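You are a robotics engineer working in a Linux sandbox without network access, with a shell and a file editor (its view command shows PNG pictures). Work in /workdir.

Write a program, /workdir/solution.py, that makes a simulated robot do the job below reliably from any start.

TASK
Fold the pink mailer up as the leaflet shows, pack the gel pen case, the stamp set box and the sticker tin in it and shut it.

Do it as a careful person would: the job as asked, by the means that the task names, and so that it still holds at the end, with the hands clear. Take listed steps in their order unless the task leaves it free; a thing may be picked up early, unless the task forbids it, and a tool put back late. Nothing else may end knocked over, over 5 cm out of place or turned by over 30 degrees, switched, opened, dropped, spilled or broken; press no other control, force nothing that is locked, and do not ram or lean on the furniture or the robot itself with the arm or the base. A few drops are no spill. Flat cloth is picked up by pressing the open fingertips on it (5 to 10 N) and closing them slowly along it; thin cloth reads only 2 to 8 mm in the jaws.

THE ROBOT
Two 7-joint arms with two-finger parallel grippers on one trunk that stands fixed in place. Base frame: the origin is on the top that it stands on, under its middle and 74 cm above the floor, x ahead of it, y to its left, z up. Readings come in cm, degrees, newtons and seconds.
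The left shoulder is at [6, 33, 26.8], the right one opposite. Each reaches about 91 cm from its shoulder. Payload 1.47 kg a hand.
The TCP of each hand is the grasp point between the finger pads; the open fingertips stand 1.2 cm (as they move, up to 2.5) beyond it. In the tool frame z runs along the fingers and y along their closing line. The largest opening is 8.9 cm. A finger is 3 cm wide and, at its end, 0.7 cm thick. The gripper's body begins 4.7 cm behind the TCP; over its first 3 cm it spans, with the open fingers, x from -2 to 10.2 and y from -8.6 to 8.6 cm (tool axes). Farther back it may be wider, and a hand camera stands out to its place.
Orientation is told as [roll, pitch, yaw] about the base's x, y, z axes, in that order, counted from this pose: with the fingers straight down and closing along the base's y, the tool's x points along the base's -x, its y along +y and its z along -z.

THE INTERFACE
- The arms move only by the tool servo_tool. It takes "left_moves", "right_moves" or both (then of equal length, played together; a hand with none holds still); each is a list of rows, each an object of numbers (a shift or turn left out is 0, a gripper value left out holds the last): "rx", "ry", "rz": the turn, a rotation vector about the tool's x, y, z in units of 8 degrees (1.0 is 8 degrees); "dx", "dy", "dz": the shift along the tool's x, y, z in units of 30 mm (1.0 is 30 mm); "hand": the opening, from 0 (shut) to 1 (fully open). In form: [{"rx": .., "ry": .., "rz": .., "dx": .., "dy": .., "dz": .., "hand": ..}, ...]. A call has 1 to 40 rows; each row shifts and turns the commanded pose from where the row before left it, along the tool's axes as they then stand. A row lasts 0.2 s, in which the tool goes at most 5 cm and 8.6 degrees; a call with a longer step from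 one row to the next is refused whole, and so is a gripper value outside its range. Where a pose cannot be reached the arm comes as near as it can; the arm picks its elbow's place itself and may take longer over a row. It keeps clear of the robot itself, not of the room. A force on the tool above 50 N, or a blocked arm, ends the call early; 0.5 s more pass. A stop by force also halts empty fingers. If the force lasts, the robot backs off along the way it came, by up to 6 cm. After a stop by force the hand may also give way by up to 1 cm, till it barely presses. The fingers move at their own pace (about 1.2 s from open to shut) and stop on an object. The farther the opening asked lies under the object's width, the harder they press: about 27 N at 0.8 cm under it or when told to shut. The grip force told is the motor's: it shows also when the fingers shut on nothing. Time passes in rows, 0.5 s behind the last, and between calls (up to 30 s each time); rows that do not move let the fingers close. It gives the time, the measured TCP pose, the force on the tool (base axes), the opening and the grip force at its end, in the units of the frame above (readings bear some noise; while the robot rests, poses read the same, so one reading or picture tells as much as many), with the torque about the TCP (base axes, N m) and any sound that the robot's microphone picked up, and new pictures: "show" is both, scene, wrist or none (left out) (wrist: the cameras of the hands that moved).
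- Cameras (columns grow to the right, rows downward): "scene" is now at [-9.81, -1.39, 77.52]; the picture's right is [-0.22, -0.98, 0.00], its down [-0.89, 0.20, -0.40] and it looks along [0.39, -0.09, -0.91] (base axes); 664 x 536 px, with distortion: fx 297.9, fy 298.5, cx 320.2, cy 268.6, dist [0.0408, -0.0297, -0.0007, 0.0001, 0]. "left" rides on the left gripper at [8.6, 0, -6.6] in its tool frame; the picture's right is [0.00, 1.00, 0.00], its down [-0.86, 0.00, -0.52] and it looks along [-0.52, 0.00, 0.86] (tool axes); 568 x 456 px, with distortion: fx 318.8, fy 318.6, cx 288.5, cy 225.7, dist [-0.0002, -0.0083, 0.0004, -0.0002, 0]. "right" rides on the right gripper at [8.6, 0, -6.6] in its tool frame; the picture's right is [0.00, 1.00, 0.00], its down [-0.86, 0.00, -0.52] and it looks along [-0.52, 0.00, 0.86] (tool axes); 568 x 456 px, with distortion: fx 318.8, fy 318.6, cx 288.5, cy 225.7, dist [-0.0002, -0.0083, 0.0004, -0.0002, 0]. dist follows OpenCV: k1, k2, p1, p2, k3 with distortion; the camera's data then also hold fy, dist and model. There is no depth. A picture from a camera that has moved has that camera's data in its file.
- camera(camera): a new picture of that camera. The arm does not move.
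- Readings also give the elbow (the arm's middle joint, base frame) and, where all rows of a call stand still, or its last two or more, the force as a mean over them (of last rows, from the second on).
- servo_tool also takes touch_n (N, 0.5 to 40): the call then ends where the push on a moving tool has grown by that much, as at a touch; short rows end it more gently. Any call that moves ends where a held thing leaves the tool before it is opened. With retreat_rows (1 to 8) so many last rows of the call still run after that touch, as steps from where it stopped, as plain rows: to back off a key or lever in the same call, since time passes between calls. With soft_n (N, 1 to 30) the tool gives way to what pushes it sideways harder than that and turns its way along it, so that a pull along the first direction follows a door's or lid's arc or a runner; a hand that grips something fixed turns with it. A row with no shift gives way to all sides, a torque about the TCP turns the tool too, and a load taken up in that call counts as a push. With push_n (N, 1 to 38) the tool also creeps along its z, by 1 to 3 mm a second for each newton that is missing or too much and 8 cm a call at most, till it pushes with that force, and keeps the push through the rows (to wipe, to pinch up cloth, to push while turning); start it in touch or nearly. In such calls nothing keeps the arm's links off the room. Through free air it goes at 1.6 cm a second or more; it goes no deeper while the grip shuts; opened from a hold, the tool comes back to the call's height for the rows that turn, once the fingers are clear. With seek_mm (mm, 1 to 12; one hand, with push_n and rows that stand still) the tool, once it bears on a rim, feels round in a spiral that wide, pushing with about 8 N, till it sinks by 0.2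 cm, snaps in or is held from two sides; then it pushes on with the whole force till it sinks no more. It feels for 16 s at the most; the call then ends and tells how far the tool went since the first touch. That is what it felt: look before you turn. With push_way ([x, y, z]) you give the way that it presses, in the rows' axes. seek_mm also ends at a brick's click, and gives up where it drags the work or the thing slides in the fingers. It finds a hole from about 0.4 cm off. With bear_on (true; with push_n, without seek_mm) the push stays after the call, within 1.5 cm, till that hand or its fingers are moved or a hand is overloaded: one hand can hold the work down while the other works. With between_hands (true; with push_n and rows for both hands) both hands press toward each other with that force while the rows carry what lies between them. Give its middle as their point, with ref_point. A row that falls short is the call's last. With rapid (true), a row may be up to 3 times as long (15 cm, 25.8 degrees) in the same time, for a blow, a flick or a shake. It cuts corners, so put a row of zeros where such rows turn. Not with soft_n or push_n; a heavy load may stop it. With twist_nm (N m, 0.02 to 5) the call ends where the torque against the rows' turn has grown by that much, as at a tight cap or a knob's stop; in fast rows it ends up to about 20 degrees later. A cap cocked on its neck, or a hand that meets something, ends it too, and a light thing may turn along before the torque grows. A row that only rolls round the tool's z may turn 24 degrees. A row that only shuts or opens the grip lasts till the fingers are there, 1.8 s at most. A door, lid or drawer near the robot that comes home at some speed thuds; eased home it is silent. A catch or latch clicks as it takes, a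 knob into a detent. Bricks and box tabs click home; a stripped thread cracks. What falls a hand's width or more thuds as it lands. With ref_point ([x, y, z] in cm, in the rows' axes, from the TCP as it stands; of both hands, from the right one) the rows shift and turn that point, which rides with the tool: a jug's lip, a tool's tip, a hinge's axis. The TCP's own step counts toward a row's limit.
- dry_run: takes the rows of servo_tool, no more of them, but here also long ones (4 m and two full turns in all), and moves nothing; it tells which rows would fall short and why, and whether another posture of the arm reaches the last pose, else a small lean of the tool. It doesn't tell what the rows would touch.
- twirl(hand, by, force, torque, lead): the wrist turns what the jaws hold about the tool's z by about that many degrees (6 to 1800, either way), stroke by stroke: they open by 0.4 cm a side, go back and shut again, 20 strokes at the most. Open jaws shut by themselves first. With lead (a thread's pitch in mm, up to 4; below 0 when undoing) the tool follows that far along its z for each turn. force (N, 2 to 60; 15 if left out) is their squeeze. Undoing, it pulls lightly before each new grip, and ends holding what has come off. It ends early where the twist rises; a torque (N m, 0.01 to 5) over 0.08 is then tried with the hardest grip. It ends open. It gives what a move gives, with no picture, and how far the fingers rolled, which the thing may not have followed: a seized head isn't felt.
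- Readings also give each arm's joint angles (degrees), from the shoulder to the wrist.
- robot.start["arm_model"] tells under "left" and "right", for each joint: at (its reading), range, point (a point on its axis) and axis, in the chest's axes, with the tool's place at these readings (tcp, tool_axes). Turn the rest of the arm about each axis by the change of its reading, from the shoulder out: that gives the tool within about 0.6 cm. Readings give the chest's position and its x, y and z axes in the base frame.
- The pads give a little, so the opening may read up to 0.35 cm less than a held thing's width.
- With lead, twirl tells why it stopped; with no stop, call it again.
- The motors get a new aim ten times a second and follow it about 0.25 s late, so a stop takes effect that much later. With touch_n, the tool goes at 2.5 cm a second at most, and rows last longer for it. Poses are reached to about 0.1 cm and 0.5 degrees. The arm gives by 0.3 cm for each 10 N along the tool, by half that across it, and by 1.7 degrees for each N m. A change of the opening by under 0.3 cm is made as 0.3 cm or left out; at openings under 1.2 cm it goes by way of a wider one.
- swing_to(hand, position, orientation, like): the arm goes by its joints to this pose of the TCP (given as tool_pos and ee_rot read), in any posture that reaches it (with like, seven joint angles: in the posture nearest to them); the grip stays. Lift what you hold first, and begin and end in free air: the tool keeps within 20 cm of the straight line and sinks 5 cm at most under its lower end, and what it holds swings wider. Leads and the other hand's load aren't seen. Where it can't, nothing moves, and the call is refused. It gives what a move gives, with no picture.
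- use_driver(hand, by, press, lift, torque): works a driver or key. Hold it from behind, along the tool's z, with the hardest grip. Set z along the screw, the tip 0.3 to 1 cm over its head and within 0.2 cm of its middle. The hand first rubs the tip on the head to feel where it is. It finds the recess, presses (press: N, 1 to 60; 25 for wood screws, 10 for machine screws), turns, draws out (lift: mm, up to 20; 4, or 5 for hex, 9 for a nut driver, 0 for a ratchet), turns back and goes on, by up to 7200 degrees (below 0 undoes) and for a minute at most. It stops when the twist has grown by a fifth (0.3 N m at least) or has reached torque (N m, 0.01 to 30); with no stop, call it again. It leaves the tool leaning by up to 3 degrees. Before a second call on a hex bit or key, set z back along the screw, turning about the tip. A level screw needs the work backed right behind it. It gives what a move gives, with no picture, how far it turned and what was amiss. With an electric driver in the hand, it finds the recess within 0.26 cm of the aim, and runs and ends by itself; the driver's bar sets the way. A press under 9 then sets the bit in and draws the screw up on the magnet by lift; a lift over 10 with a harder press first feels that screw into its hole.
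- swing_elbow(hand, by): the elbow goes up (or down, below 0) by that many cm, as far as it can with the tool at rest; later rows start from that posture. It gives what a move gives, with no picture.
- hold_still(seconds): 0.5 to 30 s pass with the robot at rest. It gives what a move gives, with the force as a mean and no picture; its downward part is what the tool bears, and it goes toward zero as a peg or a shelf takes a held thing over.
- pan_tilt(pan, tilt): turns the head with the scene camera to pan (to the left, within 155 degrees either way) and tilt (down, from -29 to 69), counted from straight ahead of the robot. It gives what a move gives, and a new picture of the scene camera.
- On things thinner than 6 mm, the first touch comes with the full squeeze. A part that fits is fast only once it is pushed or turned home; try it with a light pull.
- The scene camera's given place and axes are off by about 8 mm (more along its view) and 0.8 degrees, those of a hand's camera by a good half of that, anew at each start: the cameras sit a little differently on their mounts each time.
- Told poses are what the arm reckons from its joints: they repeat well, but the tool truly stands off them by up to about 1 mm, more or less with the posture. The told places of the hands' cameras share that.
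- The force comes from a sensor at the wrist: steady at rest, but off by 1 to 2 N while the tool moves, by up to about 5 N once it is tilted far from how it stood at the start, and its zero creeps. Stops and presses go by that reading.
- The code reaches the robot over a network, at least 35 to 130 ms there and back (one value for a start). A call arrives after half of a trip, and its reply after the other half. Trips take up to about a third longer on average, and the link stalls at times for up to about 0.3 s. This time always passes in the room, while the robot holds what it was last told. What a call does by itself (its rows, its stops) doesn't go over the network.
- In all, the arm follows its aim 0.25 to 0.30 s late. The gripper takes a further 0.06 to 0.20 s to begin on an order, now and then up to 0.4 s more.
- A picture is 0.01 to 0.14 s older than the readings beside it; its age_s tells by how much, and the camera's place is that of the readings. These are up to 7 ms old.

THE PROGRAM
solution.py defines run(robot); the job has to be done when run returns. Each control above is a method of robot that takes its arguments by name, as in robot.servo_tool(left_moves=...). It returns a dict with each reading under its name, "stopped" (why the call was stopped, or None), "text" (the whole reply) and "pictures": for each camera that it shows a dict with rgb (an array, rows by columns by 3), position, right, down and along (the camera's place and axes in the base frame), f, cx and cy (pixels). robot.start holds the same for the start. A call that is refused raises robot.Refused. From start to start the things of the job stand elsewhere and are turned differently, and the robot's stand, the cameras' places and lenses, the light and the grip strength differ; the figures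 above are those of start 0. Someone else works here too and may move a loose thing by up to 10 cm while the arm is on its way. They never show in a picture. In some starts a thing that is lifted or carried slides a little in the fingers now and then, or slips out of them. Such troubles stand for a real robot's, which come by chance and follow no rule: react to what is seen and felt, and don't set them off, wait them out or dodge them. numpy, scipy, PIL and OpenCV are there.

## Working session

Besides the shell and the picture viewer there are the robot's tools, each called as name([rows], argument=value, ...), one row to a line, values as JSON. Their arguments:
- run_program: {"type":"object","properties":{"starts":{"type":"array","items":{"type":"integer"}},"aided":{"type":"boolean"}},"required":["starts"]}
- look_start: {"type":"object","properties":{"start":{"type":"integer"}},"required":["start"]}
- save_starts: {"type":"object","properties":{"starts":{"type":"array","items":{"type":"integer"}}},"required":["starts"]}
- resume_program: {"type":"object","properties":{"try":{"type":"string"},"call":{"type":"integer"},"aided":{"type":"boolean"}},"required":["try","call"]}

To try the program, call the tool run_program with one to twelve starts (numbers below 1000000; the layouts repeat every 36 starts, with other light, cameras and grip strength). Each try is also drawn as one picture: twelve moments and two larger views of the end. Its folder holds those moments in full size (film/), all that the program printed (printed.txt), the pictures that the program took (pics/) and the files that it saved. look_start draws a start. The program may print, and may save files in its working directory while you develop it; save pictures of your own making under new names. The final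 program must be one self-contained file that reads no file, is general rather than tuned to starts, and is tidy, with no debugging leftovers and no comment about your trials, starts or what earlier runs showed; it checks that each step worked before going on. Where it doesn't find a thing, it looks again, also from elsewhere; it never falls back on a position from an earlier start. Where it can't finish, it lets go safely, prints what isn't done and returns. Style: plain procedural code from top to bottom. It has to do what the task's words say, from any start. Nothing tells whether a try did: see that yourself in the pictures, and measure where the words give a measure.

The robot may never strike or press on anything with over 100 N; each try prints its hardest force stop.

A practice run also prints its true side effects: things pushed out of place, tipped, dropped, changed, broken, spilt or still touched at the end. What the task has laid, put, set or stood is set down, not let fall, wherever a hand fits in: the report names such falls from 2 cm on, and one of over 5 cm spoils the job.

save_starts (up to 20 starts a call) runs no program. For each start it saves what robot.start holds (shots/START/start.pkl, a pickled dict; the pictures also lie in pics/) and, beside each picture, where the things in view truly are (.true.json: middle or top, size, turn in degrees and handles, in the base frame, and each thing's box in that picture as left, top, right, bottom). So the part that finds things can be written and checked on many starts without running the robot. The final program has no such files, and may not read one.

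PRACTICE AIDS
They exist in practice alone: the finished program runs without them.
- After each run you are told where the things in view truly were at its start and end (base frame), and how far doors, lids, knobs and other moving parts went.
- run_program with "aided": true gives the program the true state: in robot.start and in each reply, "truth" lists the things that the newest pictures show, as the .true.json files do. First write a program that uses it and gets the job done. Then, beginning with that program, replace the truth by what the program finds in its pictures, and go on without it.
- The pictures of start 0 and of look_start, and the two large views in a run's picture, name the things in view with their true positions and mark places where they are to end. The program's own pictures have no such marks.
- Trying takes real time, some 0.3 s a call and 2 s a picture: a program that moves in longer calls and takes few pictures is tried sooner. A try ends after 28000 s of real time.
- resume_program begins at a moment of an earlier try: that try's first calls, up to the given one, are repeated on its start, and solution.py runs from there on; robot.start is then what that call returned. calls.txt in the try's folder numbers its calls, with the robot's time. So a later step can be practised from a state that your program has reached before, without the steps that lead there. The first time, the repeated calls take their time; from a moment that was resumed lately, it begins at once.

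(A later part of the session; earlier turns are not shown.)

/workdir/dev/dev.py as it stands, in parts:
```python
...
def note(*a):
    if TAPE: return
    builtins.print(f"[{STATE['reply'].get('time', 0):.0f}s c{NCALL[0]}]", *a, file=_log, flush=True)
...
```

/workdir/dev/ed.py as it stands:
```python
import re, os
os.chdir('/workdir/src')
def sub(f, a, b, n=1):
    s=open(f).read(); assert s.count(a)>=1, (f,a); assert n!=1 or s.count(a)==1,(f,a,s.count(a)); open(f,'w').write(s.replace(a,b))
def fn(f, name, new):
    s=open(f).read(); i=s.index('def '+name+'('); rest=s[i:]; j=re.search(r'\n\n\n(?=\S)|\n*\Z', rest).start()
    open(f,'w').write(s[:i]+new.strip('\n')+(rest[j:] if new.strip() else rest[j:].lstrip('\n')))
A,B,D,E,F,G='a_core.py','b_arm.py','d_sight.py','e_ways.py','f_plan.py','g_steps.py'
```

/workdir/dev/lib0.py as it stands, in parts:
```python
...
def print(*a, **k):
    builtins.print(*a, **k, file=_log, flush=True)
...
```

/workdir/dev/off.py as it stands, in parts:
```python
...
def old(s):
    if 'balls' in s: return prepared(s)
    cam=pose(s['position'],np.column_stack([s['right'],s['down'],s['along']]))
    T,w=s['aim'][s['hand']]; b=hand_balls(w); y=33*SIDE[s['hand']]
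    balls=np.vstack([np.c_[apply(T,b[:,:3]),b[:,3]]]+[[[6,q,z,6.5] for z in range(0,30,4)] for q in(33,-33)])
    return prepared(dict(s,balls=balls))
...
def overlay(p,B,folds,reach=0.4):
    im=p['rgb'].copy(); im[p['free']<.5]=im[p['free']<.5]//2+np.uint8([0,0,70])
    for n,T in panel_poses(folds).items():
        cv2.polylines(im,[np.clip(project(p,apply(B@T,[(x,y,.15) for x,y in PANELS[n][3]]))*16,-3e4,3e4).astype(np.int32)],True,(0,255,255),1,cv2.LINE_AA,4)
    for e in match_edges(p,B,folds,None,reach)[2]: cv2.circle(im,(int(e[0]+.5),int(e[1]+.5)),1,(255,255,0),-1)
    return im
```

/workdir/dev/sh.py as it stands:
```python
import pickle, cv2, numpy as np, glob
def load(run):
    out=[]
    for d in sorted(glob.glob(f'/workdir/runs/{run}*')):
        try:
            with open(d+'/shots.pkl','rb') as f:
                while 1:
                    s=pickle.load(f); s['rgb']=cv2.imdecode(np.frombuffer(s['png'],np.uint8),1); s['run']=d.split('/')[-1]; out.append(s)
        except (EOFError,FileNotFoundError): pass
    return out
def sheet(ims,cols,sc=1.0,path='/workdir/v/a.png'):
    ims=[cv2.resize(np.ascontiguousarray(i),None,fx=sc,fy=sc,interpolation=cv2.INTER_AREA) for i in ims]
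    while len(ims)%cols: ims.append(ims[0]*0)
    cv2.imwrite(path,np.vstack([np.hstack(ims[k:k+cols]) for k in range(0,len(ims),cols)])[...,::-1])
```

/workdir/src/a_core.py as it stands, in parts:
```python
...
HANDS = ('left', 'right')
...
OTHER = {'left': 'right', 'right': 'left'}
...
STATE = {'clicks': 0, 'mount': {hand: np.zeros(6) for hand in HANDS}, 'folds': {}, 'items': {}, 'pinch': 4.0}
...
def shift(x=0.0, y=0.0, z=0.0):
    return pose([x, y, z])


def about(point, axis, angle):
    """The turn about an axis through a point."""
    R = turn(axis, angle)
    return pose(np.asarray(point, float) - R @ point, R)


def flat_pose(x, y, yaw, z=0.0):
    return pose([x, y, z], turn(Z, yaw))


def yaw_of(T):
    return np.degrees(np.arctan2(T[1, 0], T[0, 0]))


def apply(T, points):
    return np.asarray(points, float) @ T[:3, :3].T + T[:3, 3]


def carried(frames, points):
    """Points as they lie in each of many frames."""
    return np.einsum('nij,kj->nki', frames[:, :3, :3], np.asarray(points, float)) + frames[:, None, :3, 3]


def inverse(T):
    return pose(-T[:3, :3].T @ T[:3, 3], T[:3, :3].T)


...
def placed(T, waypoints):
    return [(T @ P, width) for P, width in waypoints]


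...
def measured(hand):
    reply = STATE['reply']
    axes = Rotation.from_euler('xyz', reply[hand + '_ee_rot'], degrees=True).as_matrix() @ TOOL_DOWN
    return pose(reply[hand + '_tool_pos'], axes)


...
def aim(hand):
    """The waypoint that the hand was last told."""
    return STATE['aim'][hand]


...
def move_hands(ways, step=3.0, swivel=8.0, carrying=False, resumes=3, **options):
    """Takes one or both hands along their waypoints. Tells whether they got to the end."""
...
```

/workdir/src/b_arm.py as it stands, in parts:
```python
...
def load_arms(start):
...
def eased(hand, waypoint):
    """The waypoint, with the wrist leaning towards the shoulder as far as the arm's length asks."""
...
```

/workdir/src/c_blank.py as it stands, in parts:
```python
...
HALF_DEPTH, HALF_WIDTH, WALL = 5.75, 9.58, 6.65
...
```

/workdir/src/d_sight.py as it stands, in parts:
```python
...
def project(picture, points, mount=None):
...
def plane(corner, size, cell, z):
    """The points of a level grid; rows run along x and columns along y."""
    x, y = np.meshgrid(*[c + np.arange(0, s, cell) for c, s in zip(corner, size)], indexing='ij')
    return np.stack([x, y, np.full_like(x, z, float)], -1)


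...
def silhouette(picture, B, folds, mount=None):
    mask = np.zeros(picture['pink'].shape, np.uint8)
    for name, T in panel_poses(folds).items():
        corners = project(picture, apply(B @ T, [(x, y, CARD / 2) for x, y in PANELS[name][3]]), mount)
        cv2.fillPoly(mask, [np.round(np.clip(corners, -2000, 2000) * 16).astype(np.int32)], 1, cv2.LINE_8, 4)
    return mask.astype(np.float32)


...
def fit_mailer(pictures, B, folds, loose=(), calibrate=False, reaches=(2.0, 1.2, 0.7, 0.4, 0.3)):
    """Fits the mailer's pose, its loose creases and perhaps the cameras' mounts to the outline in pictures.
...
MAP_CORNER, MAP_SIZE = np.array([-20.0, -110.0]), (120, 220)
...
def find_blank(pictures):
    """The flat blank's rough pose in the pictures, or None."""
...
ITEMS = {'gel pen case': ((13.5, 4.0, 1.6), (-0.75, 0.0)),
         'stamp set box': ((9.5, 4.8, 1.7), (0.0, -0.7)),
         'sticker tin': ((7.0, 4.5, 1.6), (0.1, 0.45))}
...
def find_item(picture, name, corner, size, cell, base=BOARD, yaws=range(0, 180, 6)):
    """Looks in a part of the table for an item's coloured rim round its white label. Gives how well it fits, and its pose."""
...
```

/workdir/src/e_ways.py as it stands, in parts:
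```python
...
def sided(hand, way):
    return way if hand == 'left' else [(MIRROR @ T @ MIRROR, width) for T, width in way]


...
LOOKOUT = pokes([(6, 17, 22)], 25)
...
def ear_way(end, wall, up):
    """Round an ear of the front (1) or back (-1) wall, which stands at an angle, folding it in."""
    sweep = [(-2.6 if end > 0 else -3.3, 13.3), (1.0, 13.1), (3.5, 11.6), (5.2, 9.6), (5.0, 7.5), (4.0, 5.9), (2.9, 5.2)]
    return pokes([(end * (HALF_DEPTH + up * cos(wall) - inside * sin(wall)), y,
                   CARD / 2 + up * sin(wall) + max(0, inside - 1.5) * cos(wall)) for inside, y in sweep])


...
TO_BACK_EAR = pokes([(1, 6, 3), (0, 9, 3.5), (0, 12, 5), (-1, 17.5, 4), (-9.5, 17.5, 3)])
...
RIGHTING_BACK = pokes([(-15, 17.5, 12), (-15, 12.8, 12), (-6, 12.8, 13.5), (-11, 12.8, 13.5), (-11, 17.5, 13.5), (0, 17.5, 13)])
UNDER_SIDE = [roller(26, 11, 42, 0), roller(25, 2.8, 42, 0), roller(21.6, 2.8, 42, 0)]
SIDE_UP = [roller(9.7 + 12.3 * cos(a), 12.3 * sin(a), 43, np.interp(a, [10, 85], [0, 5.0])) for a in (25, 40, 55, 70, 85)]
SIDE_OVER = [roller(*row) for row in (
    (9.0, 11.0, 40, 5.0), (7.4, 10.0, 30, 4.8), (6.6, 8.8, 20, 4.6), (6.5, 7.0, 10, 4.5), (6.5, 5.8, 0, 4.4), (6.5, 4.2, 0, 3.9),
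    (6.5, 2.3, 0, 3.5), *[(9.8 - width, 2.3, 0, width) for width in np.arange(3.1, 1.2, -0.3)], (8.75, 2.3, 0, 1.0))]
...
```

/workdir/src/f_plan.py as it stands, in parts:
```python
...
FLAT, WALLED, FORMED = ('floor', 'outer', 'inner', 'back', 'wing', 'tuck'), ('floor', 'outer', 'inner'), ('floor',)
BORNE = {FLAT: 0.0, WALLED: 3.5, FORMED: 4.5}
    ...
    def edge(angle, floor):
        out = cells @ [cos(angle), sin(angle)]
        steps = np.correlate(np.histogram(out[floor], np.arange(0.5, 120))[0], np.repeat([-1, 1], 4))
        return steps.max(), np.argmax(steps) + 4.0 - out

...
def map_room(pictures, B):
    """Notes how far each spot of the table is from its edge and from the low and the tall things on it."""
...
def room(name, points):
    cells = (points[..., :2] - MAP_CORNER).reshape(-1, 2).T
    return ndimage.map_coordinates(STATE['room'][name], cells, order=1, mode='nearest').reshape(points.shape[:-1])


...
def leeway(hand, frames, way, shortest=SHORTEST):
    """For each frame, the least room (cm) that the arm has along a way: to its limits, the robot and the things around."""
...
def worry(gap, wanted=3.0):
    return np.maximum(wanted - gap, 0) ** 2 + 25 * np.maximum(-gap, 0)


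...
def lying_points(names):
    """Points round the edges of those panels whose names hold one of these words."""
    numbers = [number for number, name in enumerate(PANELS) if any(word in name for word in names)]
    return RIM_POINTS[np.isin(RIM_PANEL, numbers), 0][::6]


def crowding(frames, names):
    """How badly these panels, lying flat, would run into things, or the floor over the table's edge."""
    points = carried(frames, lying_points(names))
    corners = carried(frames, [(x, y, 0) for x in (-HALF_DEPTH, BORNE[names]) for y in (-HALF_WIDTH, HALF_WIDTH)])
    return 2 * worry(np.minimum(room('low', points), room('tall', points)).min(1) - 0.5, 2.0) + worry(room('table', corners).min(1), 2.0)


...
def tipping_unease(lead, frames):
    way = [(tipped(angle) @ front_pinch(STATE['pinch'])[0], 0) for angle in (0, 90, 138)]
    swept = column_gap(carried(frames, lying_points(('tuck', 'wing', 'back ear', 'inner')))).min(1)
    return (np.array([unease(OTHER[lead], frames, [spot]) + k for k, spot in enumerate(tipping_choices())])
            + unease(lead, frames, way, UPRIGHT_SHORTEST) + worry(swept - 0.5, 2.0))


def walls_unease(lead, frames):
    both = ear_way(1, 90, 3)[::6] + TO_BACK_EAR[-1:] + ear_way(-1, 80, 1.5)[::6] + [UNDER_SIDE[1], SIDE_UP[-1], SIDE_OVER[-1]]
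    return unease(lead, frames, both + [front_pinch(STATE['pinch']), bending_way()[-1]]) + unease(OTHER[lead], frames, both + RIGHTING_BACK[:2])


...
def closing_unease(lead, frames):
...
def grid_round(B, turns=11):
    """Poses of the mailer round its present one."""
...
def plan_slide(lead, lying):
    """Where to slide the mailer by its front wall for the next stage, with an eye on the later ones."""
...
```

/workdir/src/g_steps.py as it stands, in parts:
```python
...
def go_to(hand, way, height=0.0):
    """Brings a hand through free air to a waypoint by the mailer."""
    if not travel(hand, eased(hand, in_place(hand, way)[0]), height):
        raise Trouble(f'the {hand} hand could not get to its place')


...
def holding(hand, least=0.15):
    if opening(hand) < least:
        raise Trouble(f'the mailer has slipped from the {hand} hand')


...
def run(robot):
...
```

```bash
cd /workdir/dev; cat sm.py; python3 sm.py 085
```

```text
import sys,glob,re
for a in sys.argv[1:]:
  for d in sorted(glob.glob(f'/workdir/runs/{a}*')):
    L=open(d+'/log.txt').read().replace('np.float64','').replace('array','').splitlines(); print('#',d[14:],L[-1].split(']')[0]+']',open(d+'/printed.txt').read().strip()[-300:])
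    for k,l in enumerate(L):
        show=re.search(r'stopped|short|BAD|TROUBLE|failed|not seen|refused|no posture|elbow|put False|again',l) or ('] lead' in l and (l.count('[')>3 or int(l.split()[4])>10))
        m=re.search(r'look \w ok ([\d.]+) moved\((\S+) (\S+) (\S+)\).*true \((\S+) (\S+) z(\S+) y(\S+) t(\S+)\)',l)
        if m:
            s,dx,dy,dr,x,y,z,r,t=map(float,m.groups())
            show=show or s<0.65 or max(abs(dx),abs(dy))>1.5 or abs(dr)>4 or (k>5 and (max(abs(x),abs(y))>0.45 or abs(r)>2)) or z>0.6
            if 'pressed' in L[k-1]: l=L[k-1].split(']')[1]+l.split('true')[1]; show=1
            elif k==len(L)-1: show=1
        if '] side ' in l: l+=L[k+1].split(']')[1]; show=not re.search(r'width (0\.[89]|1\.0).*clicks 2$',l)
        if 'sticks out' in l and float(l.split()[-1])>30: show=1
        if show: print('  ',re.sub(r'; the commanded.*|\(the readings.*|..\w+ hand out of reach.*?can: |; short by.*','',l)[:260])
# 085_start19 [707s c358] Not done: shutting it; the lid does not stay shut.
   [18s c9] lead right 109 [([ 43., -58.,  -3.]), ([ 43., -50.,  -3.])] ((1.1), (21.0))
   [36s c18] stopped: stopped in row 3 (right hand): the held thing left the tool
   [38s c20] lead right 24 [([ 44., -53.,  -1.]), ([ 45., -52.,  -1.])] ((0.1), (23.1))
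   [56s c26] look r ok 0.95 moved(-0.2 -0.5 0) | true (-0.1 0.6 z0.2 y-0 t0)
      pressed 12 7 -0.01 0.88 (-0.1 0.1 z0.2 y0 t0)
   [342s c183]   item not seen 0.17
   [547s c282]   sticks out 4329 1813
   [548s c283] stopped: stopped in row 3 (left hand): the held thing left the tool
   [600s c308]   sticks out 4427 1809
   [652s c333]   sticks out 4458 1838
   [707s c358]   sticks out 4421 1837
   [707s c358] TROUBLE the lid does not stay shut
# 085_start28 [521s c280] Done: the mailer is folded, packed and shut.
   [39s c16] short: left 3.4 [ 27.3  39.4  66.   83.6 -46.9  68.   53.5] row 12 (row 12: the arm would meet the other arm
   [39s c17] swing refused left it found no way there; nothing moved
   [43s c19] look l ok 0.93 moved(-0.0 0.2 0) | true (0.5 0.0 z0.2 y1 t0)
      pressed 10 13 0.05 1.18 (-0.3 -0.1 z0.2 y1 t0)
   [321s c178]   item not seen 0.29
# 085_start29 [178s c85] Not done: folding the mailer, packing it, shutting it; the left hand could not go its way.
   [175s c83] short: left 8.5 [66.6 73.6  3.6 17.3  0.5 89.1 72.8] row 6 (row 6: the arm is stretched
   [175s c83] TROUBLE the left hand could not go its way
   [178s c85] short: left 10.2 [66.3 67.   3.5 27.6  0.7 85.4 72.8] row 1 (row 1: the arm is stretched
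# 085_start30 [578s c302] Done: the mailer is folded, packed and shut.
   [19s c9] lead right 68 [([ 35., -51., -31.]), ([ 25., -51., -31.])] ((4.0), (10.7))
   [36s c17] stopped: stopped in row 4 (right hand): the held thing left the tool
   [40s c20] lead right 36 [([ 29., -51., -30.]), ([ 20., -49., -30.])] ((4.3), (7.9))
   [48s c27] stopped: stopped in row 3 (right hand): the held thing left the tool
   [53s c30] lead right 17 [([ 22., -50., -32.]), ([ 19., -50., -32.])] ((3.4), (11.3))
   [61s c37] stopped: stopped in row 4 (right hand): the held thing left the tool
   [64s c40] look r ok 0.95 moved(1.8 0.9 -0) | true (0.0 0.2 z0.2 y-0 t0)
   [64s c40] lead right 16 [([ 21., -50., -32.]), ([ 20., -50., -32.])] ((1.6), (13.0))
   [82s c46] look r ok 0.95 moved(-0.1 -0.3 0) | true (-0.1 0.5 z0.2 y-0 t0)
   [90s c50] look l ok 0.95 moved(-0.4 0.2 0) | true (0.1 -0.6 z0.2 y-0 t0)
      pressed 10 13 0.04 0.81 (0.0 0.1 z0.2 y0 t0)
   [372s c199]   item not seen 0.14
   [394s c211] look r ok 0.61 moved(0.2 -0.0 -0) | true (0.1 -0.1 z0.2 y-1 t0) rt=83
   [576s c301]   sticks out 4180 99
   [578s c302] stopped: stopped in row 3 (left hand): the held thing left the tool
# 085_start6 [536s c291] Done: the mailer is folded, packed and shut.
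   [114s c57] short: right 7.8 [ 175.4  -54.4  -88.6   63.9  136.5  -85.1 -123.8] row 3 (row 3: joint 1 at its end (1 is at the shoulder)
      pressed 10 11 0.03 1.06 (0.2 -0.0 z0.2 y-1 t0)
   [316s c173]   item not seen 0.15
   [463s c259] look l ok 0.99 moved(-0.5 0.4 0) lid=-18 | true (0.5 -0.2 z0.2 y-1 t0) lid=-19
   [479s c266] look l ok 0.98 moved(0.1 0.2 -1) lid=-18 | true (0.5 -0.3 z0.2 y0 t0) lid=-19
   [536s c291] stopped: stopped in row 3 (right hand): the held thing left the tool
# 085_start7 [523s c279] Done: the mailer is folded, packed and shut.
   [41s c16] short: left 9.6 [ 51.3  52.3  37.1  54.7 -33.9  49.5  36.2] row 10 (row 10: the arm would meet the other arm
   [41s c17] swing refused left it found no way there; nothing moved
      pressed 10 12 0.08 1.09 (-0.2 -0.0 z0.2 y-0 t0)
   [322s c176]   item not seen 0.15
   [523s c279] stopped: stopped in row 3 (left hand): the held thing left the tool
```

```bash
cd /workdir/dev; grep -v "look . ok 0.9" ../runs/085_start29/log.txt | cut -c1-170; cat r1.py; cat q3.py; python3 r1.py 085_start29 085_start19 085_start30
```

```text
[11s c5] survey [0.6, 0.57, 0.54]
[18s c9] survey [0.6, 0.57, 0.54]
[18s c9] == drag
[18s c9] lead right 7 [array([ 28., -53., -13.])] None
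[45s c19] calibrated 4 0.96 {'left': array([ 0.2, -0.2, -0.6, -0.3, -0.2, -0.1]), 'right': array([ 0. , -0. , -0.2,  0.1, -0.2,  0.2])}
[45s c19] == raise_front right
[45s c19]   pin 4 5 1.0 -4.5
[82s c44] plan tuck 11 [array([ 45., -41.,  -7.])] (np.float64(1.5), np.float64(7.0))
[93s c46] == raise_back right
[95s c49]   pin back 0
[117s c62]   tip 110 0.48 [-2. -1. 19.]
[118s c63]   tip 120 0.48 [-6.  2. 22.]
[119s c64]   tip 130 0.48 [-2.  0.  8.]
[136s c69] plan inner 8 [array([ 33., -43.,   5.])] (np.float64(1.4), np.float64(84.4))
[144s c73] == fold_ears left
[171s c81] == take_ears left
[175s c83] short: left 8.5 [66.6 73.6  3.6 17.3  0.5 89.1 72.8] ['left hand out of reach, approached as far as the arm can: row 6 (row 6: the arm is stretched; short by 0
[175s c83] TROUBLE the left hand could not go its way
[178s c85] short: left 10.2 [66.3 67.   3.5 27.6  0.7 85.4 72.8] ['left hand out of reach, approached as far as the arm can: row 1 (row 1: the arm is stretched; short by 
# room maps from the survey pictures of runs
from off import *
tiles=[]
for run in sys.argv[1:]:
    S=[s for s in load(run) if s['tag'].startswith('survey')]
    P=[old(s) for s in S[:4]]; STATE['mount']={h:np.zeros(6) for h in HANDS}
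    STATE['items']={}
    for n in ITEMS:
        STATE['items'][n]=max((find_item(p,n,MAP_CORNER,MAP_SIZE,0.4) for p in P),key=lambda f:f[0])[1]
    B=fit_mailer(P,find_blank(P),{})[0]; map_room(P,B)
    s=3; g=plane(MAP_CORNER,MAP_SIZE,1/s,0.0); im=np.zeros(g.shape,np.uint8); near=np.full(g.shape[:2],np.inf)
    for p in P:
        px=project(p,g); d=np.where(sample(p['free'],px)>.99,np.linalg.norm(g-p['position'],axis=-1),np.inf); m=d<near; im[m]=sample(p['rgb'],px)[m]; near=np.minimum(near,d)
    for k,c in (('table',(0,255,0)),('low',(0,255,255)),('tall',(255,0,0))):
        r=room(k,g); im[np.abs(r)<0.35]=c
    for x in range(0,100,20): cv2.line(im,(0,(x+20)*s),(20,(x+20)*s),(255,255,255))
    im=np.ascontiguousarray(im[::-1,::-1]); cv2.putText(im,run,(25,20),0,.6,(255,255,0),2); tiles.append(im)
sheet(tiles,2,1.0)
# plans from real survey pictures
from off import *
import pickle
V=pickle.load(open('surveys.pkl','rb'))
f=lambda B:f'({B[0,3]:3.0f} {B[1,3]:3.0f} {yaw_of(B):3.0f})'
for i in map(int,sys.argv[1:]):
    P=[old(s) for s in V[i][:4]]; st=pickle.load(open(f'../shots/{i}/start.pkl','rb')); STATE['reply']=st; load_arms(st)
    STATE['items']={n:max((find_item(p,n,MAP_CORNER,MAP_SIZE,0.4) for p in P),key=lambda f:f[0])[1] for n in ITEMS}
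    B=fit_mailer(P,find_blank(P),{})[0]; map_room(P,B); t=time.time(); lead='right' if B[1,3]<0 else 'left'
    out=f'{i:2d} e{room("table",np.array([[30.,-20,0]]))[0]+30:.0f} {f(B)}'
    for lying,fn in ((FLAT,lambda F:tipping_unease(lead,F).min(0)),(WALLED,lambda F:walls_unease(lead,F)),(FORMED,lambda F:closing_unease(lead,F))):
        STATE['box']=B; path=plan_slide(lead,lying); B=path[-1] if path else B
        out+=f" | {f(B) if path else '     stay    '} p{STATE['planned'][0]:4.1f} u{fn(B[None])[0]:3.0f} c{crowding(B[None],lying)[0]:3.0f}"
    print(out,f'{time.time()-t:.0f}s',flush=True)
```

View /workdir/v/a.png

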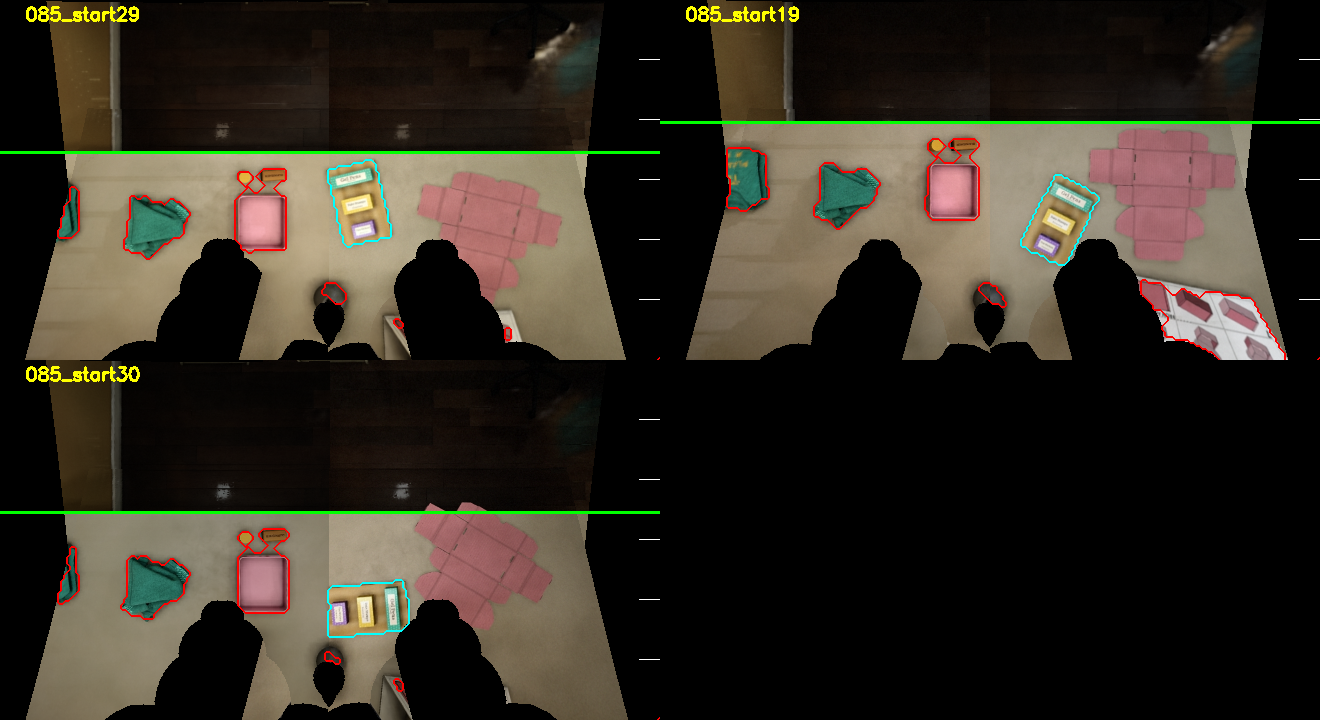

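```bash
cd /workdir/dev; cat > q7.py <<'E'
from off import *
import pickle
def setup(run):
    S=[s for s in load(run) if s['tag'].startswith('survey')]; i=int(run.split('start')[1])%36
    P=[old(s) for s in S[:4]]; st=pickle.load(open(f'../shots/{i}/start.pkl','rb')); STATE['reply']=st; load_arms(st)
    STATE['items']={n:max((find_item(p,n,MAP_CORNER,MAP_SIZE,0.4) for p in P),key=lambda f:f[0])[1] for n in ITEMS}
    B=fit_mailer(P,find_blank(P),{})[0]; map_room(P,B); return B
f=lambda B:f'({B[0,3]:3.0f} {B[1,3]:3.0f} {yaw_of(B):3.0f})'
if __name__=='__main__':
    setup('085_start29'); lead='right'; STATE['pinch']=0.5
    spots,F=grid_round(flat_pose(35,-41,-7)); sp=spots.reshape(-1,3)
    w=walls_unease(lead,F); c=crowding(F,WALLED)
    both = ear_way(1, 90, 3)[::6] + TO_BACK_EAR[-1:] + ear_way(-1, 80, 1.5)[::6] + [UNDER_SIDE[1], SIDE_UP[-1], SIDE_OVER[-1]]+RIGHTING_BACK[:2]
    for yaw in np.unique(sp[:,2]):
        m=np.flatnonzero(sp[:,2]==yaw); k=m[np.argmin((w+c)[m])]
        print(sp[k],round(w[k]),round(c[k]),[round(leeway('left',F[k][None],[q])[0]) for q in both],[round(leeway('right',F[k][None],sided('right',[q]))[0]) for q in both[:-2]])
E
python3 q7.py
```

```text
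[ 11.  -33.5 -73. ] 623 0 [-6, 1, 2, 1, 0, -3, 1, -3, 11, 11] [3, -6, 5, 1, -9, 6, -2, -9]
[ 11.  -33.5 -67. ] 513 4 [-3, 1, 2, 1, 0, 1, 4, -4, 11, 11] [4, -5, 5, 1, -9, 3, -2, -9]
[ 11.  -39.5 -61. ] 412 0 [-4, 2, 3, 2, -2, 1, 3, -3, 10, 6] [1, 1, 6, 2, -4, 2, 4, -7]
[ 11.  -42.5 -55. ] 300 0 [-3, 2, 3, 2, -2, 4, 3, -3, 7, 2] [4, 5, 1, 5, 0, 1, 7, -4]
[ 11. -44. -49.] 236 0 [0, 3, 3, 0, -2, 7, 5, -4, 5, 0] [7, 6, 0, 2, 2, 2, 7, -2]
[ 27.5 -39.5 -43. ] 188 0 [-3, 1, 3, 2, 7, 3, 3, -3, 11, 11] [17, 9, 3, 1, 4, 13, 10, 2]
[ 27.5 -39.5 -37. ] 100 7 [1, 4, 2, 2, 7, 4, 7, -2, 11, 11] [19, 11, 5, 3, 6, 16, 11, 2]
[ 41. -32. -31.] 59 21 [-1, 3, 2, 1, 3, 5, 5, -2, 11, 11] [20, 12, 8, 6, 7, 19, 13, 12]
[ 18.5 -44.  -25. ] 76 16 [9, 7, 3, 1, 2, 3, 8, -2, 3, -2] [20, 11, 7, 6, 6, 16, 13, 2]
[ 23. -44. -19.] 84 4 [8, 10, 3, 2, 5, 3, 11, -2, 3, -1] [19, 14, 14, 11, 9, 15, 16, 5]
[ 26. -44. -13.] 90 4 [7, 10, 3, 2, 7, 2, 13, -2, 3, -1] [16, 17, 17, 13, 12, 13, 19, 8]
[ 29. -44.  -7.] 102 4 [6, 10, 3, 2, 8, 2, 13, -3, 3, 0] [14, 20, 17, 16, 15, 10, 20, 10]
[ 30.5 -44.   -1. ] 98 3 [5, 10, 3, 2, 8, 2, 12, -3, 2, -1] [11, 21, 15, 18, 16, 8, 17, 12]
[ 32. -44.   5.] 97 4 [5, 10, 3, 3, 7, 2, 12, -3, 0, -1] [9, 19, 12, 16, 18, 5, 15, 14]
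[ 35.  -42.5  11. ] 72 12 [4, 9, 3, 2, 8, 2, 12, -2, 1, 0] [7, 16, 10, 14, 19, 3, 13, 16]
[ 36.5 -42.5  17. ] 87 3 [3, 9, 3, 3, 7, 2, 12, -2, 0, -1] [4, 14, 7, 11, 16, 0, 10, 18]
[ 38. -41.  23.] 150 43 [3, 9, 3, 3, 6, 2, 12, -1, -1, -2] [2, 12, 5, 9, 15, -2, 9, 19]
[ 21.5 -36.5  29. ] 261 1 [2, 1, -7, -6, -4, -4, 2, -4, -3, -6] [17, 11, 16, 14, 8, 12, 16, 3]
[ 23.  -33.5  35. ] 277 4 [2, 3, -7, -5, -2, -6, 2, -2, -3, -7] [17, 12, 17, 14, 9, 12, 16, 4]
[ 24.5 -36.5  41. ] 346 0 [2, 0, -7, -8, -6, -9, 0, -3, -6, -8] [13, 15, 12, 16, 12, 8, 18, 6]
[ 18.5 -33.5  47. ] 337 0 [-7, -1, -2, -6, -7, -8, -2, -7, 0, -3] [18, 8, 16, 13, 6, 14, 13, 0]
[ 20. -32.  53.] 309 0 [-8, -1, -3, -7, -6, -6, -1, -6, -1, -4] [16, 10, 16, 14, 7, 12, 15, 2]
[ 20. -32.  59.] 316 0 [-7, -2, -4, -8, -7, -2, -2, -7, -1, -4] [13, 10, 16, 15, 7, 12, 15, 2]
```

```bash
cd /workdir/dev; python3 - <<'E'
exec(open('/workdir/dev/ed.py').read())
fn(F,'crowding','''
def item_gap(points):
    return np.min([np.linalg.norm(np.maximum(np.abs(apply(inverse(I), points)[..., :2]) - np.array(ITEMS[name][0][:2]) / 2, 0), axis=-1)
                   for name, I in STATE['items'].items()], 0)


def crowding(frames, names):
    """How badly these panels, lying flat, would run into things, or the floor over the table's edge.
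    For a toll, the side walls alone may lie over the rim of the items' board."""
    points = carried(frames, lying_points(names))
    corners = carried(frames, [(x, y, 0) for x in (-HALF_DEPTH, BORNE[names]) for y in (-HALF_WIDTH, HALF_WIDTH)])
    low, tall = room('low', points).min(1), room('tall', points).min(1)
    cost = worry(np.minimum(low, tall) - 0.5, 2.0)
    if names == WALLED:
        cost = np.minimum(cost, 6 + worry(np.min([low + 4.5, item_gap(points).min(1), tall], 0) - 0.5, 2.0))
    return 2 * cost + worry(room('table', corners).min(1), 2.0)
''')
fn(G,'slide','''
def slide(lead, lying):
    """Slides the mailer by its front wall to a good place for the next stage; the other hand goes along above it.
    A side wall that is to pass over the items' board is tilted up meanwhile."""
    helper = OTHER[lead]
    path = plan_slide(lead, lying)
    note('plan', lying[-1], len(path), [np.round([*B[:2, 3], yaw_of(B)]) for B in path[-1:]], STATE['planned'])
    if path:
        go_to(helper, LOOKOUT)
        G, points = inverse(STATE['box']) @ aim(lead)[0], lying_points(lying)
        over = points[room('low', carried(np.array(path), points)).min(0) < 0.5]
        side = np.sign(over[:, 1].sum()) * (lying == WALLED)
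        tilt = shift(z=0.4 * abs(side)) @ about([0, -side * HALF_WIDTH, 0], X, 3.5 * side)
        note('  tilt', side)
        poses = [B @ tilt for B in [STATE['box']] + path] + path[-1:] if side else path
        move_hands({lead: [(B @ G, 0.0) for B in poses], helper: [eased(helper, placed(B, sided(helper, LOOKOUT))[0]) for B in poses]}, 2.2, 6.0)
        STATE['box'] = measured(lead) @ inverse(G)
        STATE['box'] = flat_pose(*STATE['box'][:2, 3], yaw_of(STATE['box']))
        holding(lead)
    return bool(path)
''')
fn(G,'sticks_out','''
def sticks_out(picture, angles):
    """Whether a picture shows pink where the mailer would reach with some creases at these angles, but should not.
    Parts of the picture with other things behind them do not count."""
    wanted, other = (silhouette(picture, STATE['box'], dict(STATE['folds'], **changes)) for changes in ({}, angles))
    for z in (0, 2, 4):
        for pixel in project(picture, plane(MAP_CORNER, MAP_SIZE, 1.0, z)[STATE['room']['tall'] < 1]):
            cv2.circle(wanted, tuple(int(c) for c in pixel), 5, 1, -1)
    region = (other > 0) & (cv2.dilate(wanted, np.ones((11, 11))) == 0) & (picture['free'] > 0)
    note('  sticks out', region.sum(), np.sum(picture['pink'][region] > 0.2))
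    return np.sum(picture['pink'][region] > 0.2) > 0.35 * max(region.sum(), 200)
''')
E
cat > q8.py <<'E'
from q7 import *
ims=[]
for run in sys.argv[1:]:
    setup(run); S=load(run); s=[s for s in S if s['tag'].startswith('press_lid')][0]; STATE['mount']=s['mount']; p=old(s)
    STATE['box']=fit_mailer([p],s['box'],s['guess'])[0]; STATE['folds']=s['guess']
    for a in ({'lid': 55, 'tuck': 50}, {'lid': 74}): sticks_out(p,a)
    ims.append(overlay(p,STATE['box'],dict(s['guess'],lid=55,tuck=50))); STATE['mount']={h:np.zeros(6) for h in HANDS}
sheet(ims,2)
E
python3 q8.py 085_start19 085_start30; cat > q9.py <<'E'
from q7 import *
for run in sys.argv[1:]:
    B=setup(run); lead='right' if B[1,3]<0 else 'left'; out=run+f(B)
    for lying,fn in ((FLAT,lambda F:tipping_unease(lead,F).min(0)),(WALLED,lambda F:walls_unease(lead,F)),(FORMED,lambda F:closing_unease(lead,F))):
        STATE['box']=B; t=time.time(); path=plan_slide(lead,lying); B=path[-1] if path else B
        out+=f" | {f(B) if path else '     stay    '} p{STATE['planned'][0]:4.1f} u{fn(B[None])[0]:3.0f} c{crowding(B[None],lying)[0]:3.0f} {time.time()-t:.0f}s"
    print(out,flush=True)
E
python3 q9.py 085_start29 085_start19 083_start16 085_start7
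```

```text
  sticks out 0 0
  sticks out 0 0
  sticks out 3014 0
  sticks out 633 0
085_start29( 28 -53 -13) | ( 45 -41  -7) p 1.5 u  0 c  0 4s | ( 33 -40   5) p 2.7 u  4 c 17 3s |      stay     p 0.0 u  0 c  0 2s
085_start19( 43 -58  -3) | ( 48 -50   3) p 0.7 u  1 c  0 4s | ( 49 -29   3) p 1.5 u  6 c  0 4s | ( 51  -8  15) p 1.5 u 10 c  1 2s
083_start16( 28 -56  -8) | ( 46 -44   4) p 1.6 u  1 c  0 5s | ( 43 -30  -8) p 1.2 u  1 c  1 4s | ( 36 -48   4) p 1.5 u  1 c  0 2s
085_start7( 37 -55  14) | ( 46 -45 -10) p 1.1 u  0 c  0 4s | ( 43 -30  -4) p 1.2 u  0 c  0 4s |      stay     p 0.0 u  1 c  1 2s
```

View /workdir/v/a.png

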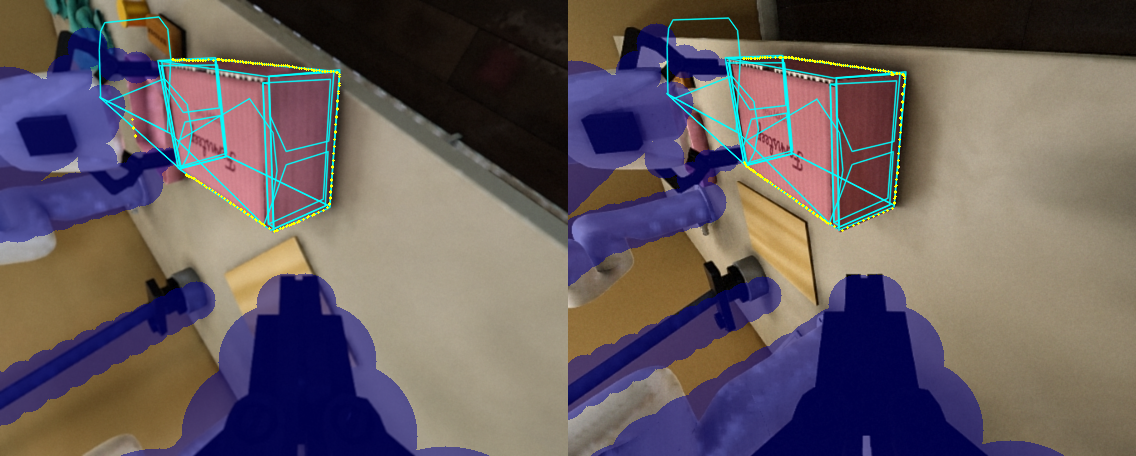

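```bash
cd /workdir; ls; ls src dev; wc -l src/*.py; ls runs | tail -5
```

```text
dev
old
pics
runs
shots
solution.py
src
start0
v
dev:
dev.py
dev0.py
e1.py
e10.py
e11.py
e12.py
e13.py
e2.py
e3.py
e4.py
e5.py
e6.py
e7.py
e8.py
e9.py
ed.py
f1.py
f10.py
f11.py
f2.py
f3.py
f4.py
f5.py
f6.py
f7.py
f8.py
f9.py
fz.py
g1.py
geo.py
h1.py
ik1.py
keys.pkl
lay.py
lib0.py
log.txt
lw.sh
m046.pkl
maps.py
mk.py
mock.py
mont.py
off.py
ortho.py
p0.py
p1.py
p2.py
p3.py
q0.py
q1.py
q2.py
q3.py
q4.py
q5.py
q6.py
q7.py
q8.py
q9.py
r1.py
r10.py
r2.py
r3.py
r4.py
r5.py
r6.py
r7.py
r8.py
r9.py
sh.py
sm.py
surveys.pkl
t.py
t1.py
t2.py
t3.py
tape.py
v1.py
x1.py
x2.py
x3.py
x4.py
x5.py
x6.py
x7.py

src:
a_core.py
b_arm.py
c_blank.py
d_sight.py
e_ways.py
f_plan.py
g_steps.py
  243 src/a_core.py
  182 src/b_arm.py
   49 src/c_blank.py
  253 src/d_sight.py
  138 src/e_ways.py
  208 src/f_plan.py
  730 src/g_steps.py
 1803 total
085_start28
085_start29
085_start30
085_start6
085_start7
```

```bash
cd /workdir; cat dev/mk.py; cat src/a_core.py
```

```text
# mk.py [RUN:CALL] [watch=a,b] [old=f,g] [files] : joins src and dev helpers into solution.py
# old=f,g : keep the replayed run's own source, and take only these functions from src
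import sys, glob, re
new = ''.join(open(f).read() for f in sorted(glob.glob('../src/*.py')))
src = new + open('dev.py').read()
for a in sys.argv[1:]:
    if a.startswith('watch='): src += f'WATCH = {tuple(a[6:].split(","))!r}\n'
    elif a.startswith('old='):
        tail = src[src.rindex('REPLAY = ('):]
        src = open(glob.glob(f'../runs/{run}*/solution.py')[0]).read() + tail
        for n in a[4:].split(','):
            r = new[new.index(f'def {n}('):]; src += '\n' + r[:re.search(r'\n\n\n(?=\S)|\n*\Z', r).start()] + f'\nif {n!r} in TRACED: _traced({n!r})\n'
    elif ':' in a: run = a.split(':')[0]; src += f'REPLAY = ({run!r}, {a.split(":")[1]})\n'
    else: src += open(a).read()
open('../solution.py', 'w').write(src); compile(src, 'solution.py', 'exec')
import re

import numpy as np
import cv2
from scipy import ndimage
from scipy.spatial.transform import Rotation

# Lengths are in cm, angles in degrees, forces in newtons. A pose is a 4 x 4 matrix.
HANDS = ('left', 'right')
SIDE = {'left': 1, 'right': -1}
OTHER = {'left': 'right', 'right': 'left'}
X, Y, Z = np.eye(3)
FULL = 8.88
TOOL_DOWN = np.diag([-1.0, 1.0, -1.0])
STATE = {'clicks': 0, 'mount': {hand: np.zeros(6) for hand in HANDS}, 'folds': {}, 'items': {}, 'pinch': 4.0}


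class Trouble(Exception):
    """A step has failed and cannot be made good."""


# ---------------------------------------------------------------- geometry

def sin(a):
    return np.sin(np.radians(a))


def cos(a):
    return np.cos(np.radians(a))


def unit(v):
    return np.asarray(v, float) / np.linalg.norm(v)


def turn(axis, angle):
    return Rotation.from_rotvec(np.radians(angle) * np.asarray(axis, float)).as_matrix()


def pose(position, axes=np.eye(3)):
    T = np.eye(4)
    T[:3, :3] = axes
    T[:3, 3] = position
    return T


def shift(x=0.0, y=0.0, z=0.0):
    return pose([x, y, z])


def about(point, axis, angle):
    """The turn about an axis through a point."""
    R = turn(axis, angle)
    return pose(np.asarray(point, float) - R @ point, R)


def flat_pose(x, y, yaw, z=0.0):
    return pose([x, y, z], turn(Z, yaw))


def yaw_of(T):
    return np.degrees(np.arctan2(T[1, 0], T[0, 0]))


def apply(T, points):
    return np.asarray(points, float) @ T[:3, :3].T + T[:3, 3]


def carried(frames, points):
    """Points as they lie in each of many frames."""
    return np.einsum('nij,kj->nki', frames[:, :3, :3], np.asarray(points, float)) + frames[:, None, :3, 3]


def inverse(T):
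    return pose(-T[:3, :3].T @ T[:3, 3], T[:3, :3].T)


def tool_axes(wrist_side, camera_side):
    """Tool axes with the wrist and the camera towards the given sides of the fingertips."""
    z = -unit(wrist_side)
    x = unit(camera_side - z * np.dot(camera_side, z))
    return np.column_stack([x, np.cross(z, x), z])


def tip_length(width):
    """How far the fingertips stand beyond the TCP at this opening."""
    return np.sqrt(5.5 ** 2 - (width / 2 - 0.9) ** 2) - 3.0


def fingers_at(point, axes, width=0.0, spot=(0.0, 0.0)):
    """The waypoint (pose, opening) that puts a spot (tool x, y) of the fingertips' plane on a point."""
    return pose(np.asarray(point, float) - axes @ [spot[0], spot[1], tip_length(width)], axes), width


def placed(T, waypoints):
    return [(T @ P, width) for P, width in waypoints]


# ---------------------------------------------------------------- moving

def measured(hand):
    reply = STATE['reply']
    axes = Rotation.from_euler('xyz', reply[hand + '_ee_rot'], degrees=True).as_matrix() @ TOOL_DOWN
    return pose(reply[hand + '_tool_pos'], axes)


def force(hand):
    return np.array(STATE['reply'][hand + '_wrist_force'], float)


def opening(hand):
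    return STATE['reply'][hand + '_gripper_width']


def joints(hand):
    return np.array(STATE['reply'][hand + '_joint angles'], float)


def aim(hand):
    """The waypoint that the hand was last told."""
    return STATE['aim'][hand]


def take_measured_aim(hand):
    STATE['aim'][hand] = measured(hand), STATE['aim'][hand][1]


def split_into_rows(ways, step, swivel):
    """Waypoints for every row, per hand, from the hands' aims along their ways."""
    last = {hand: aim(hand) for hand in ways}
    rows = {hand: [] for hand in ways}
    for targets in zip(*ways.values()):
        legs = {}
        for hand, (T, width) in zip(ways, targets):
            start = last[hand][0]
            legs[hand] = T[:3, 3] - start[:3, 3], Rotation.from_matrix(start[:3, :3].T @ T[:3, :3]).as_rotvec(), width
        count = int(max(max(1, np.ceil(np.linalg.norm(d) / step - 1e-6), np.ceil(np.degrees(np.linalg.norm(r)) / swivel - 1e-6))
                        for d, r, _ in legs.values()))
        for hand, (d, r, width) in legs.items():
            start, start_width = last[hand]
            for k in np.arange(1, count + 1) / count:
                axes = start[:3, :3] @ Rotation.from_rotvec(k * r).as_matrix()
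                rows[hand].append((pose(start[:3, 3] + k * d, axes), start_width + k * (width - start_width)))
            last[hand] = rows[hand][-1]
    return rows


def row_between(a, b):
    step = inverse(a[0]) @ b[0]
    values = np.r_[step[:3, 3] / 3.0, Rotation.from_matrix(step[:3, :3]).as_rotvec(degrees=True) / 8.0]
    row = dict(zip(('dx', 'dy', 'dz', 'rx', 'ry', 'rz'), map(float, values)))
    if abs(a[1] - b[1]) > 1e-6:
        row['hand'] = float(np.clip(b[1] / FULL, 0, 1))
    return row


def take_reply(reply):
    STATE['reply'] = reply
    STATE['clicks'] += sum(line.count('click') for line in reply['text'].splitlines() if line.startswith('heard'))
    return reply


def move_hands(ways, step=3.0, swivel=8.0, carrying=False, resumes=3, **options):
    """Takes one or both hands along their waypoints. Tells whether they got to the end."""
    rows = split_into_rows(ways, step, swivel)
    count = len(next(iter(rows.values())))
    for first in range(0, count, 40):
        moves = {}
        for hand in rows:
            part = [aim(hand)] + rows[hand][first:first + 40]
            moves[hand + '_moves'] = [row_between(a, b) for a, b in zip(part, part[1:])]
            STATE['aim'][hand] = part[-1]
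        reply = take_reply(STATE['robot'].servo_tool(**moves, **options))
        if reply['stopped']:
            note('stopped:', reply['stopped'])
            # A stop drops the aims of both hands. One for card that parts from the fingers does no harm.
            row = re.search(r'row (\d+)', reply['stopped'])
            at = min(first + (int(row.group(1)) if row else 40), count) - 1
            rest = {hand: rows.get(hand, [aim(hand)] * count)[at:] for hand in HANDS}
            for hand in HANDS:
                STATE['aim'][hand] = measured(hand), rest[hand][0][1]
            if carrying or not resumes or 'left the tool' not in reply['stopped']:
                return False
            return move_hands(rest, step, swivel, resumes=resumes - 1, **options)
        short = [hand for hand in rows if pose_gap(measured(hand), aim(hand)[0]) > 2.5 + 0.1 * np.linalg.norm(force(hand))]
        for hand in short:
            note('short:', hand, round(pose_gap(measured(hand), aim(hand)[0]), 1), joints(hand), [l for l in reply['text'].splitlines() if not l.startswith(('left_', 'right_', 'chest', 'head', 'time', 'truth'))])
            take_measured_aim(hand)
        if short:
            return False
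    return True


def pose_gap(A, B):
    """The distance between two poses, a degree counting as 0.2 cm."""
    step = inverse(A) @ B
    return np.linalg.norm(step[:3, 3]) + 0.2 * np.degrees(Rotation.from_matrix(step[:3, :3]).magnitude())


def move(hand, way, step=3.0, swivel=8.0, **options):
    return move_hands({hand: way}, step, swivel, **options)


def nudge(hand, offset, step=3.0, **options):
    T, width = aim(hand)
    return move(hand, [(pose(offset) @ T, width)], step, **options)


def grip(hand, width):
    """Opens or shuts the fingers and gives the opening that they reach."""
    STATE['aim'][hand] = aim(hand)[0], width
    if take_reply(STATE['robot'].servo_tool(**{hand + '_moves': [{'hand': float(width / FULL)}, {'dx': 0.0}]}))['stopped']:
        note('grip stopped', STATE['reply']['stopped'])
        aims = {h: [aim(h)] * 4 for h in HANDS}
        for h in HANDS:
            take_measured_aim(h)
        move_hands(aims)
    return opening(hand)


def wait(seconds):
    take_reply(STATE['robot'].hold_still(seconds=float(seconds)))


def lag(hand):
    """How far a hand stands above the pose that it was told."""
    return measured(hand)[2, 3] - aim(hand)[0][2, 3]


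def press_down(hand, push, give=0.0):
    """Lowers a hand that hovers just over something until it bears on it with this force, or as nearly as the arm's give allows.
    It may yield (cm for each newton) to what pushes it sideways."""
    zero = force(hand)
    nudge(hand, -0.7 * Z, 0.35)
    for _ in range(9):
        felt = force(hand) - zero
        down, aside = np.clip(min((push - felt[2]) / 30, 3.1 - lag(hand)), 0, 0.6), give * felt[:2]
        if down < push / 200 and np.linalg.norm(aside) < 0.12:
            break
        nudge(hand, [*aside, -down], 0.3)
    return force(hand)[2] - zero[2] > 0.6 * push
```

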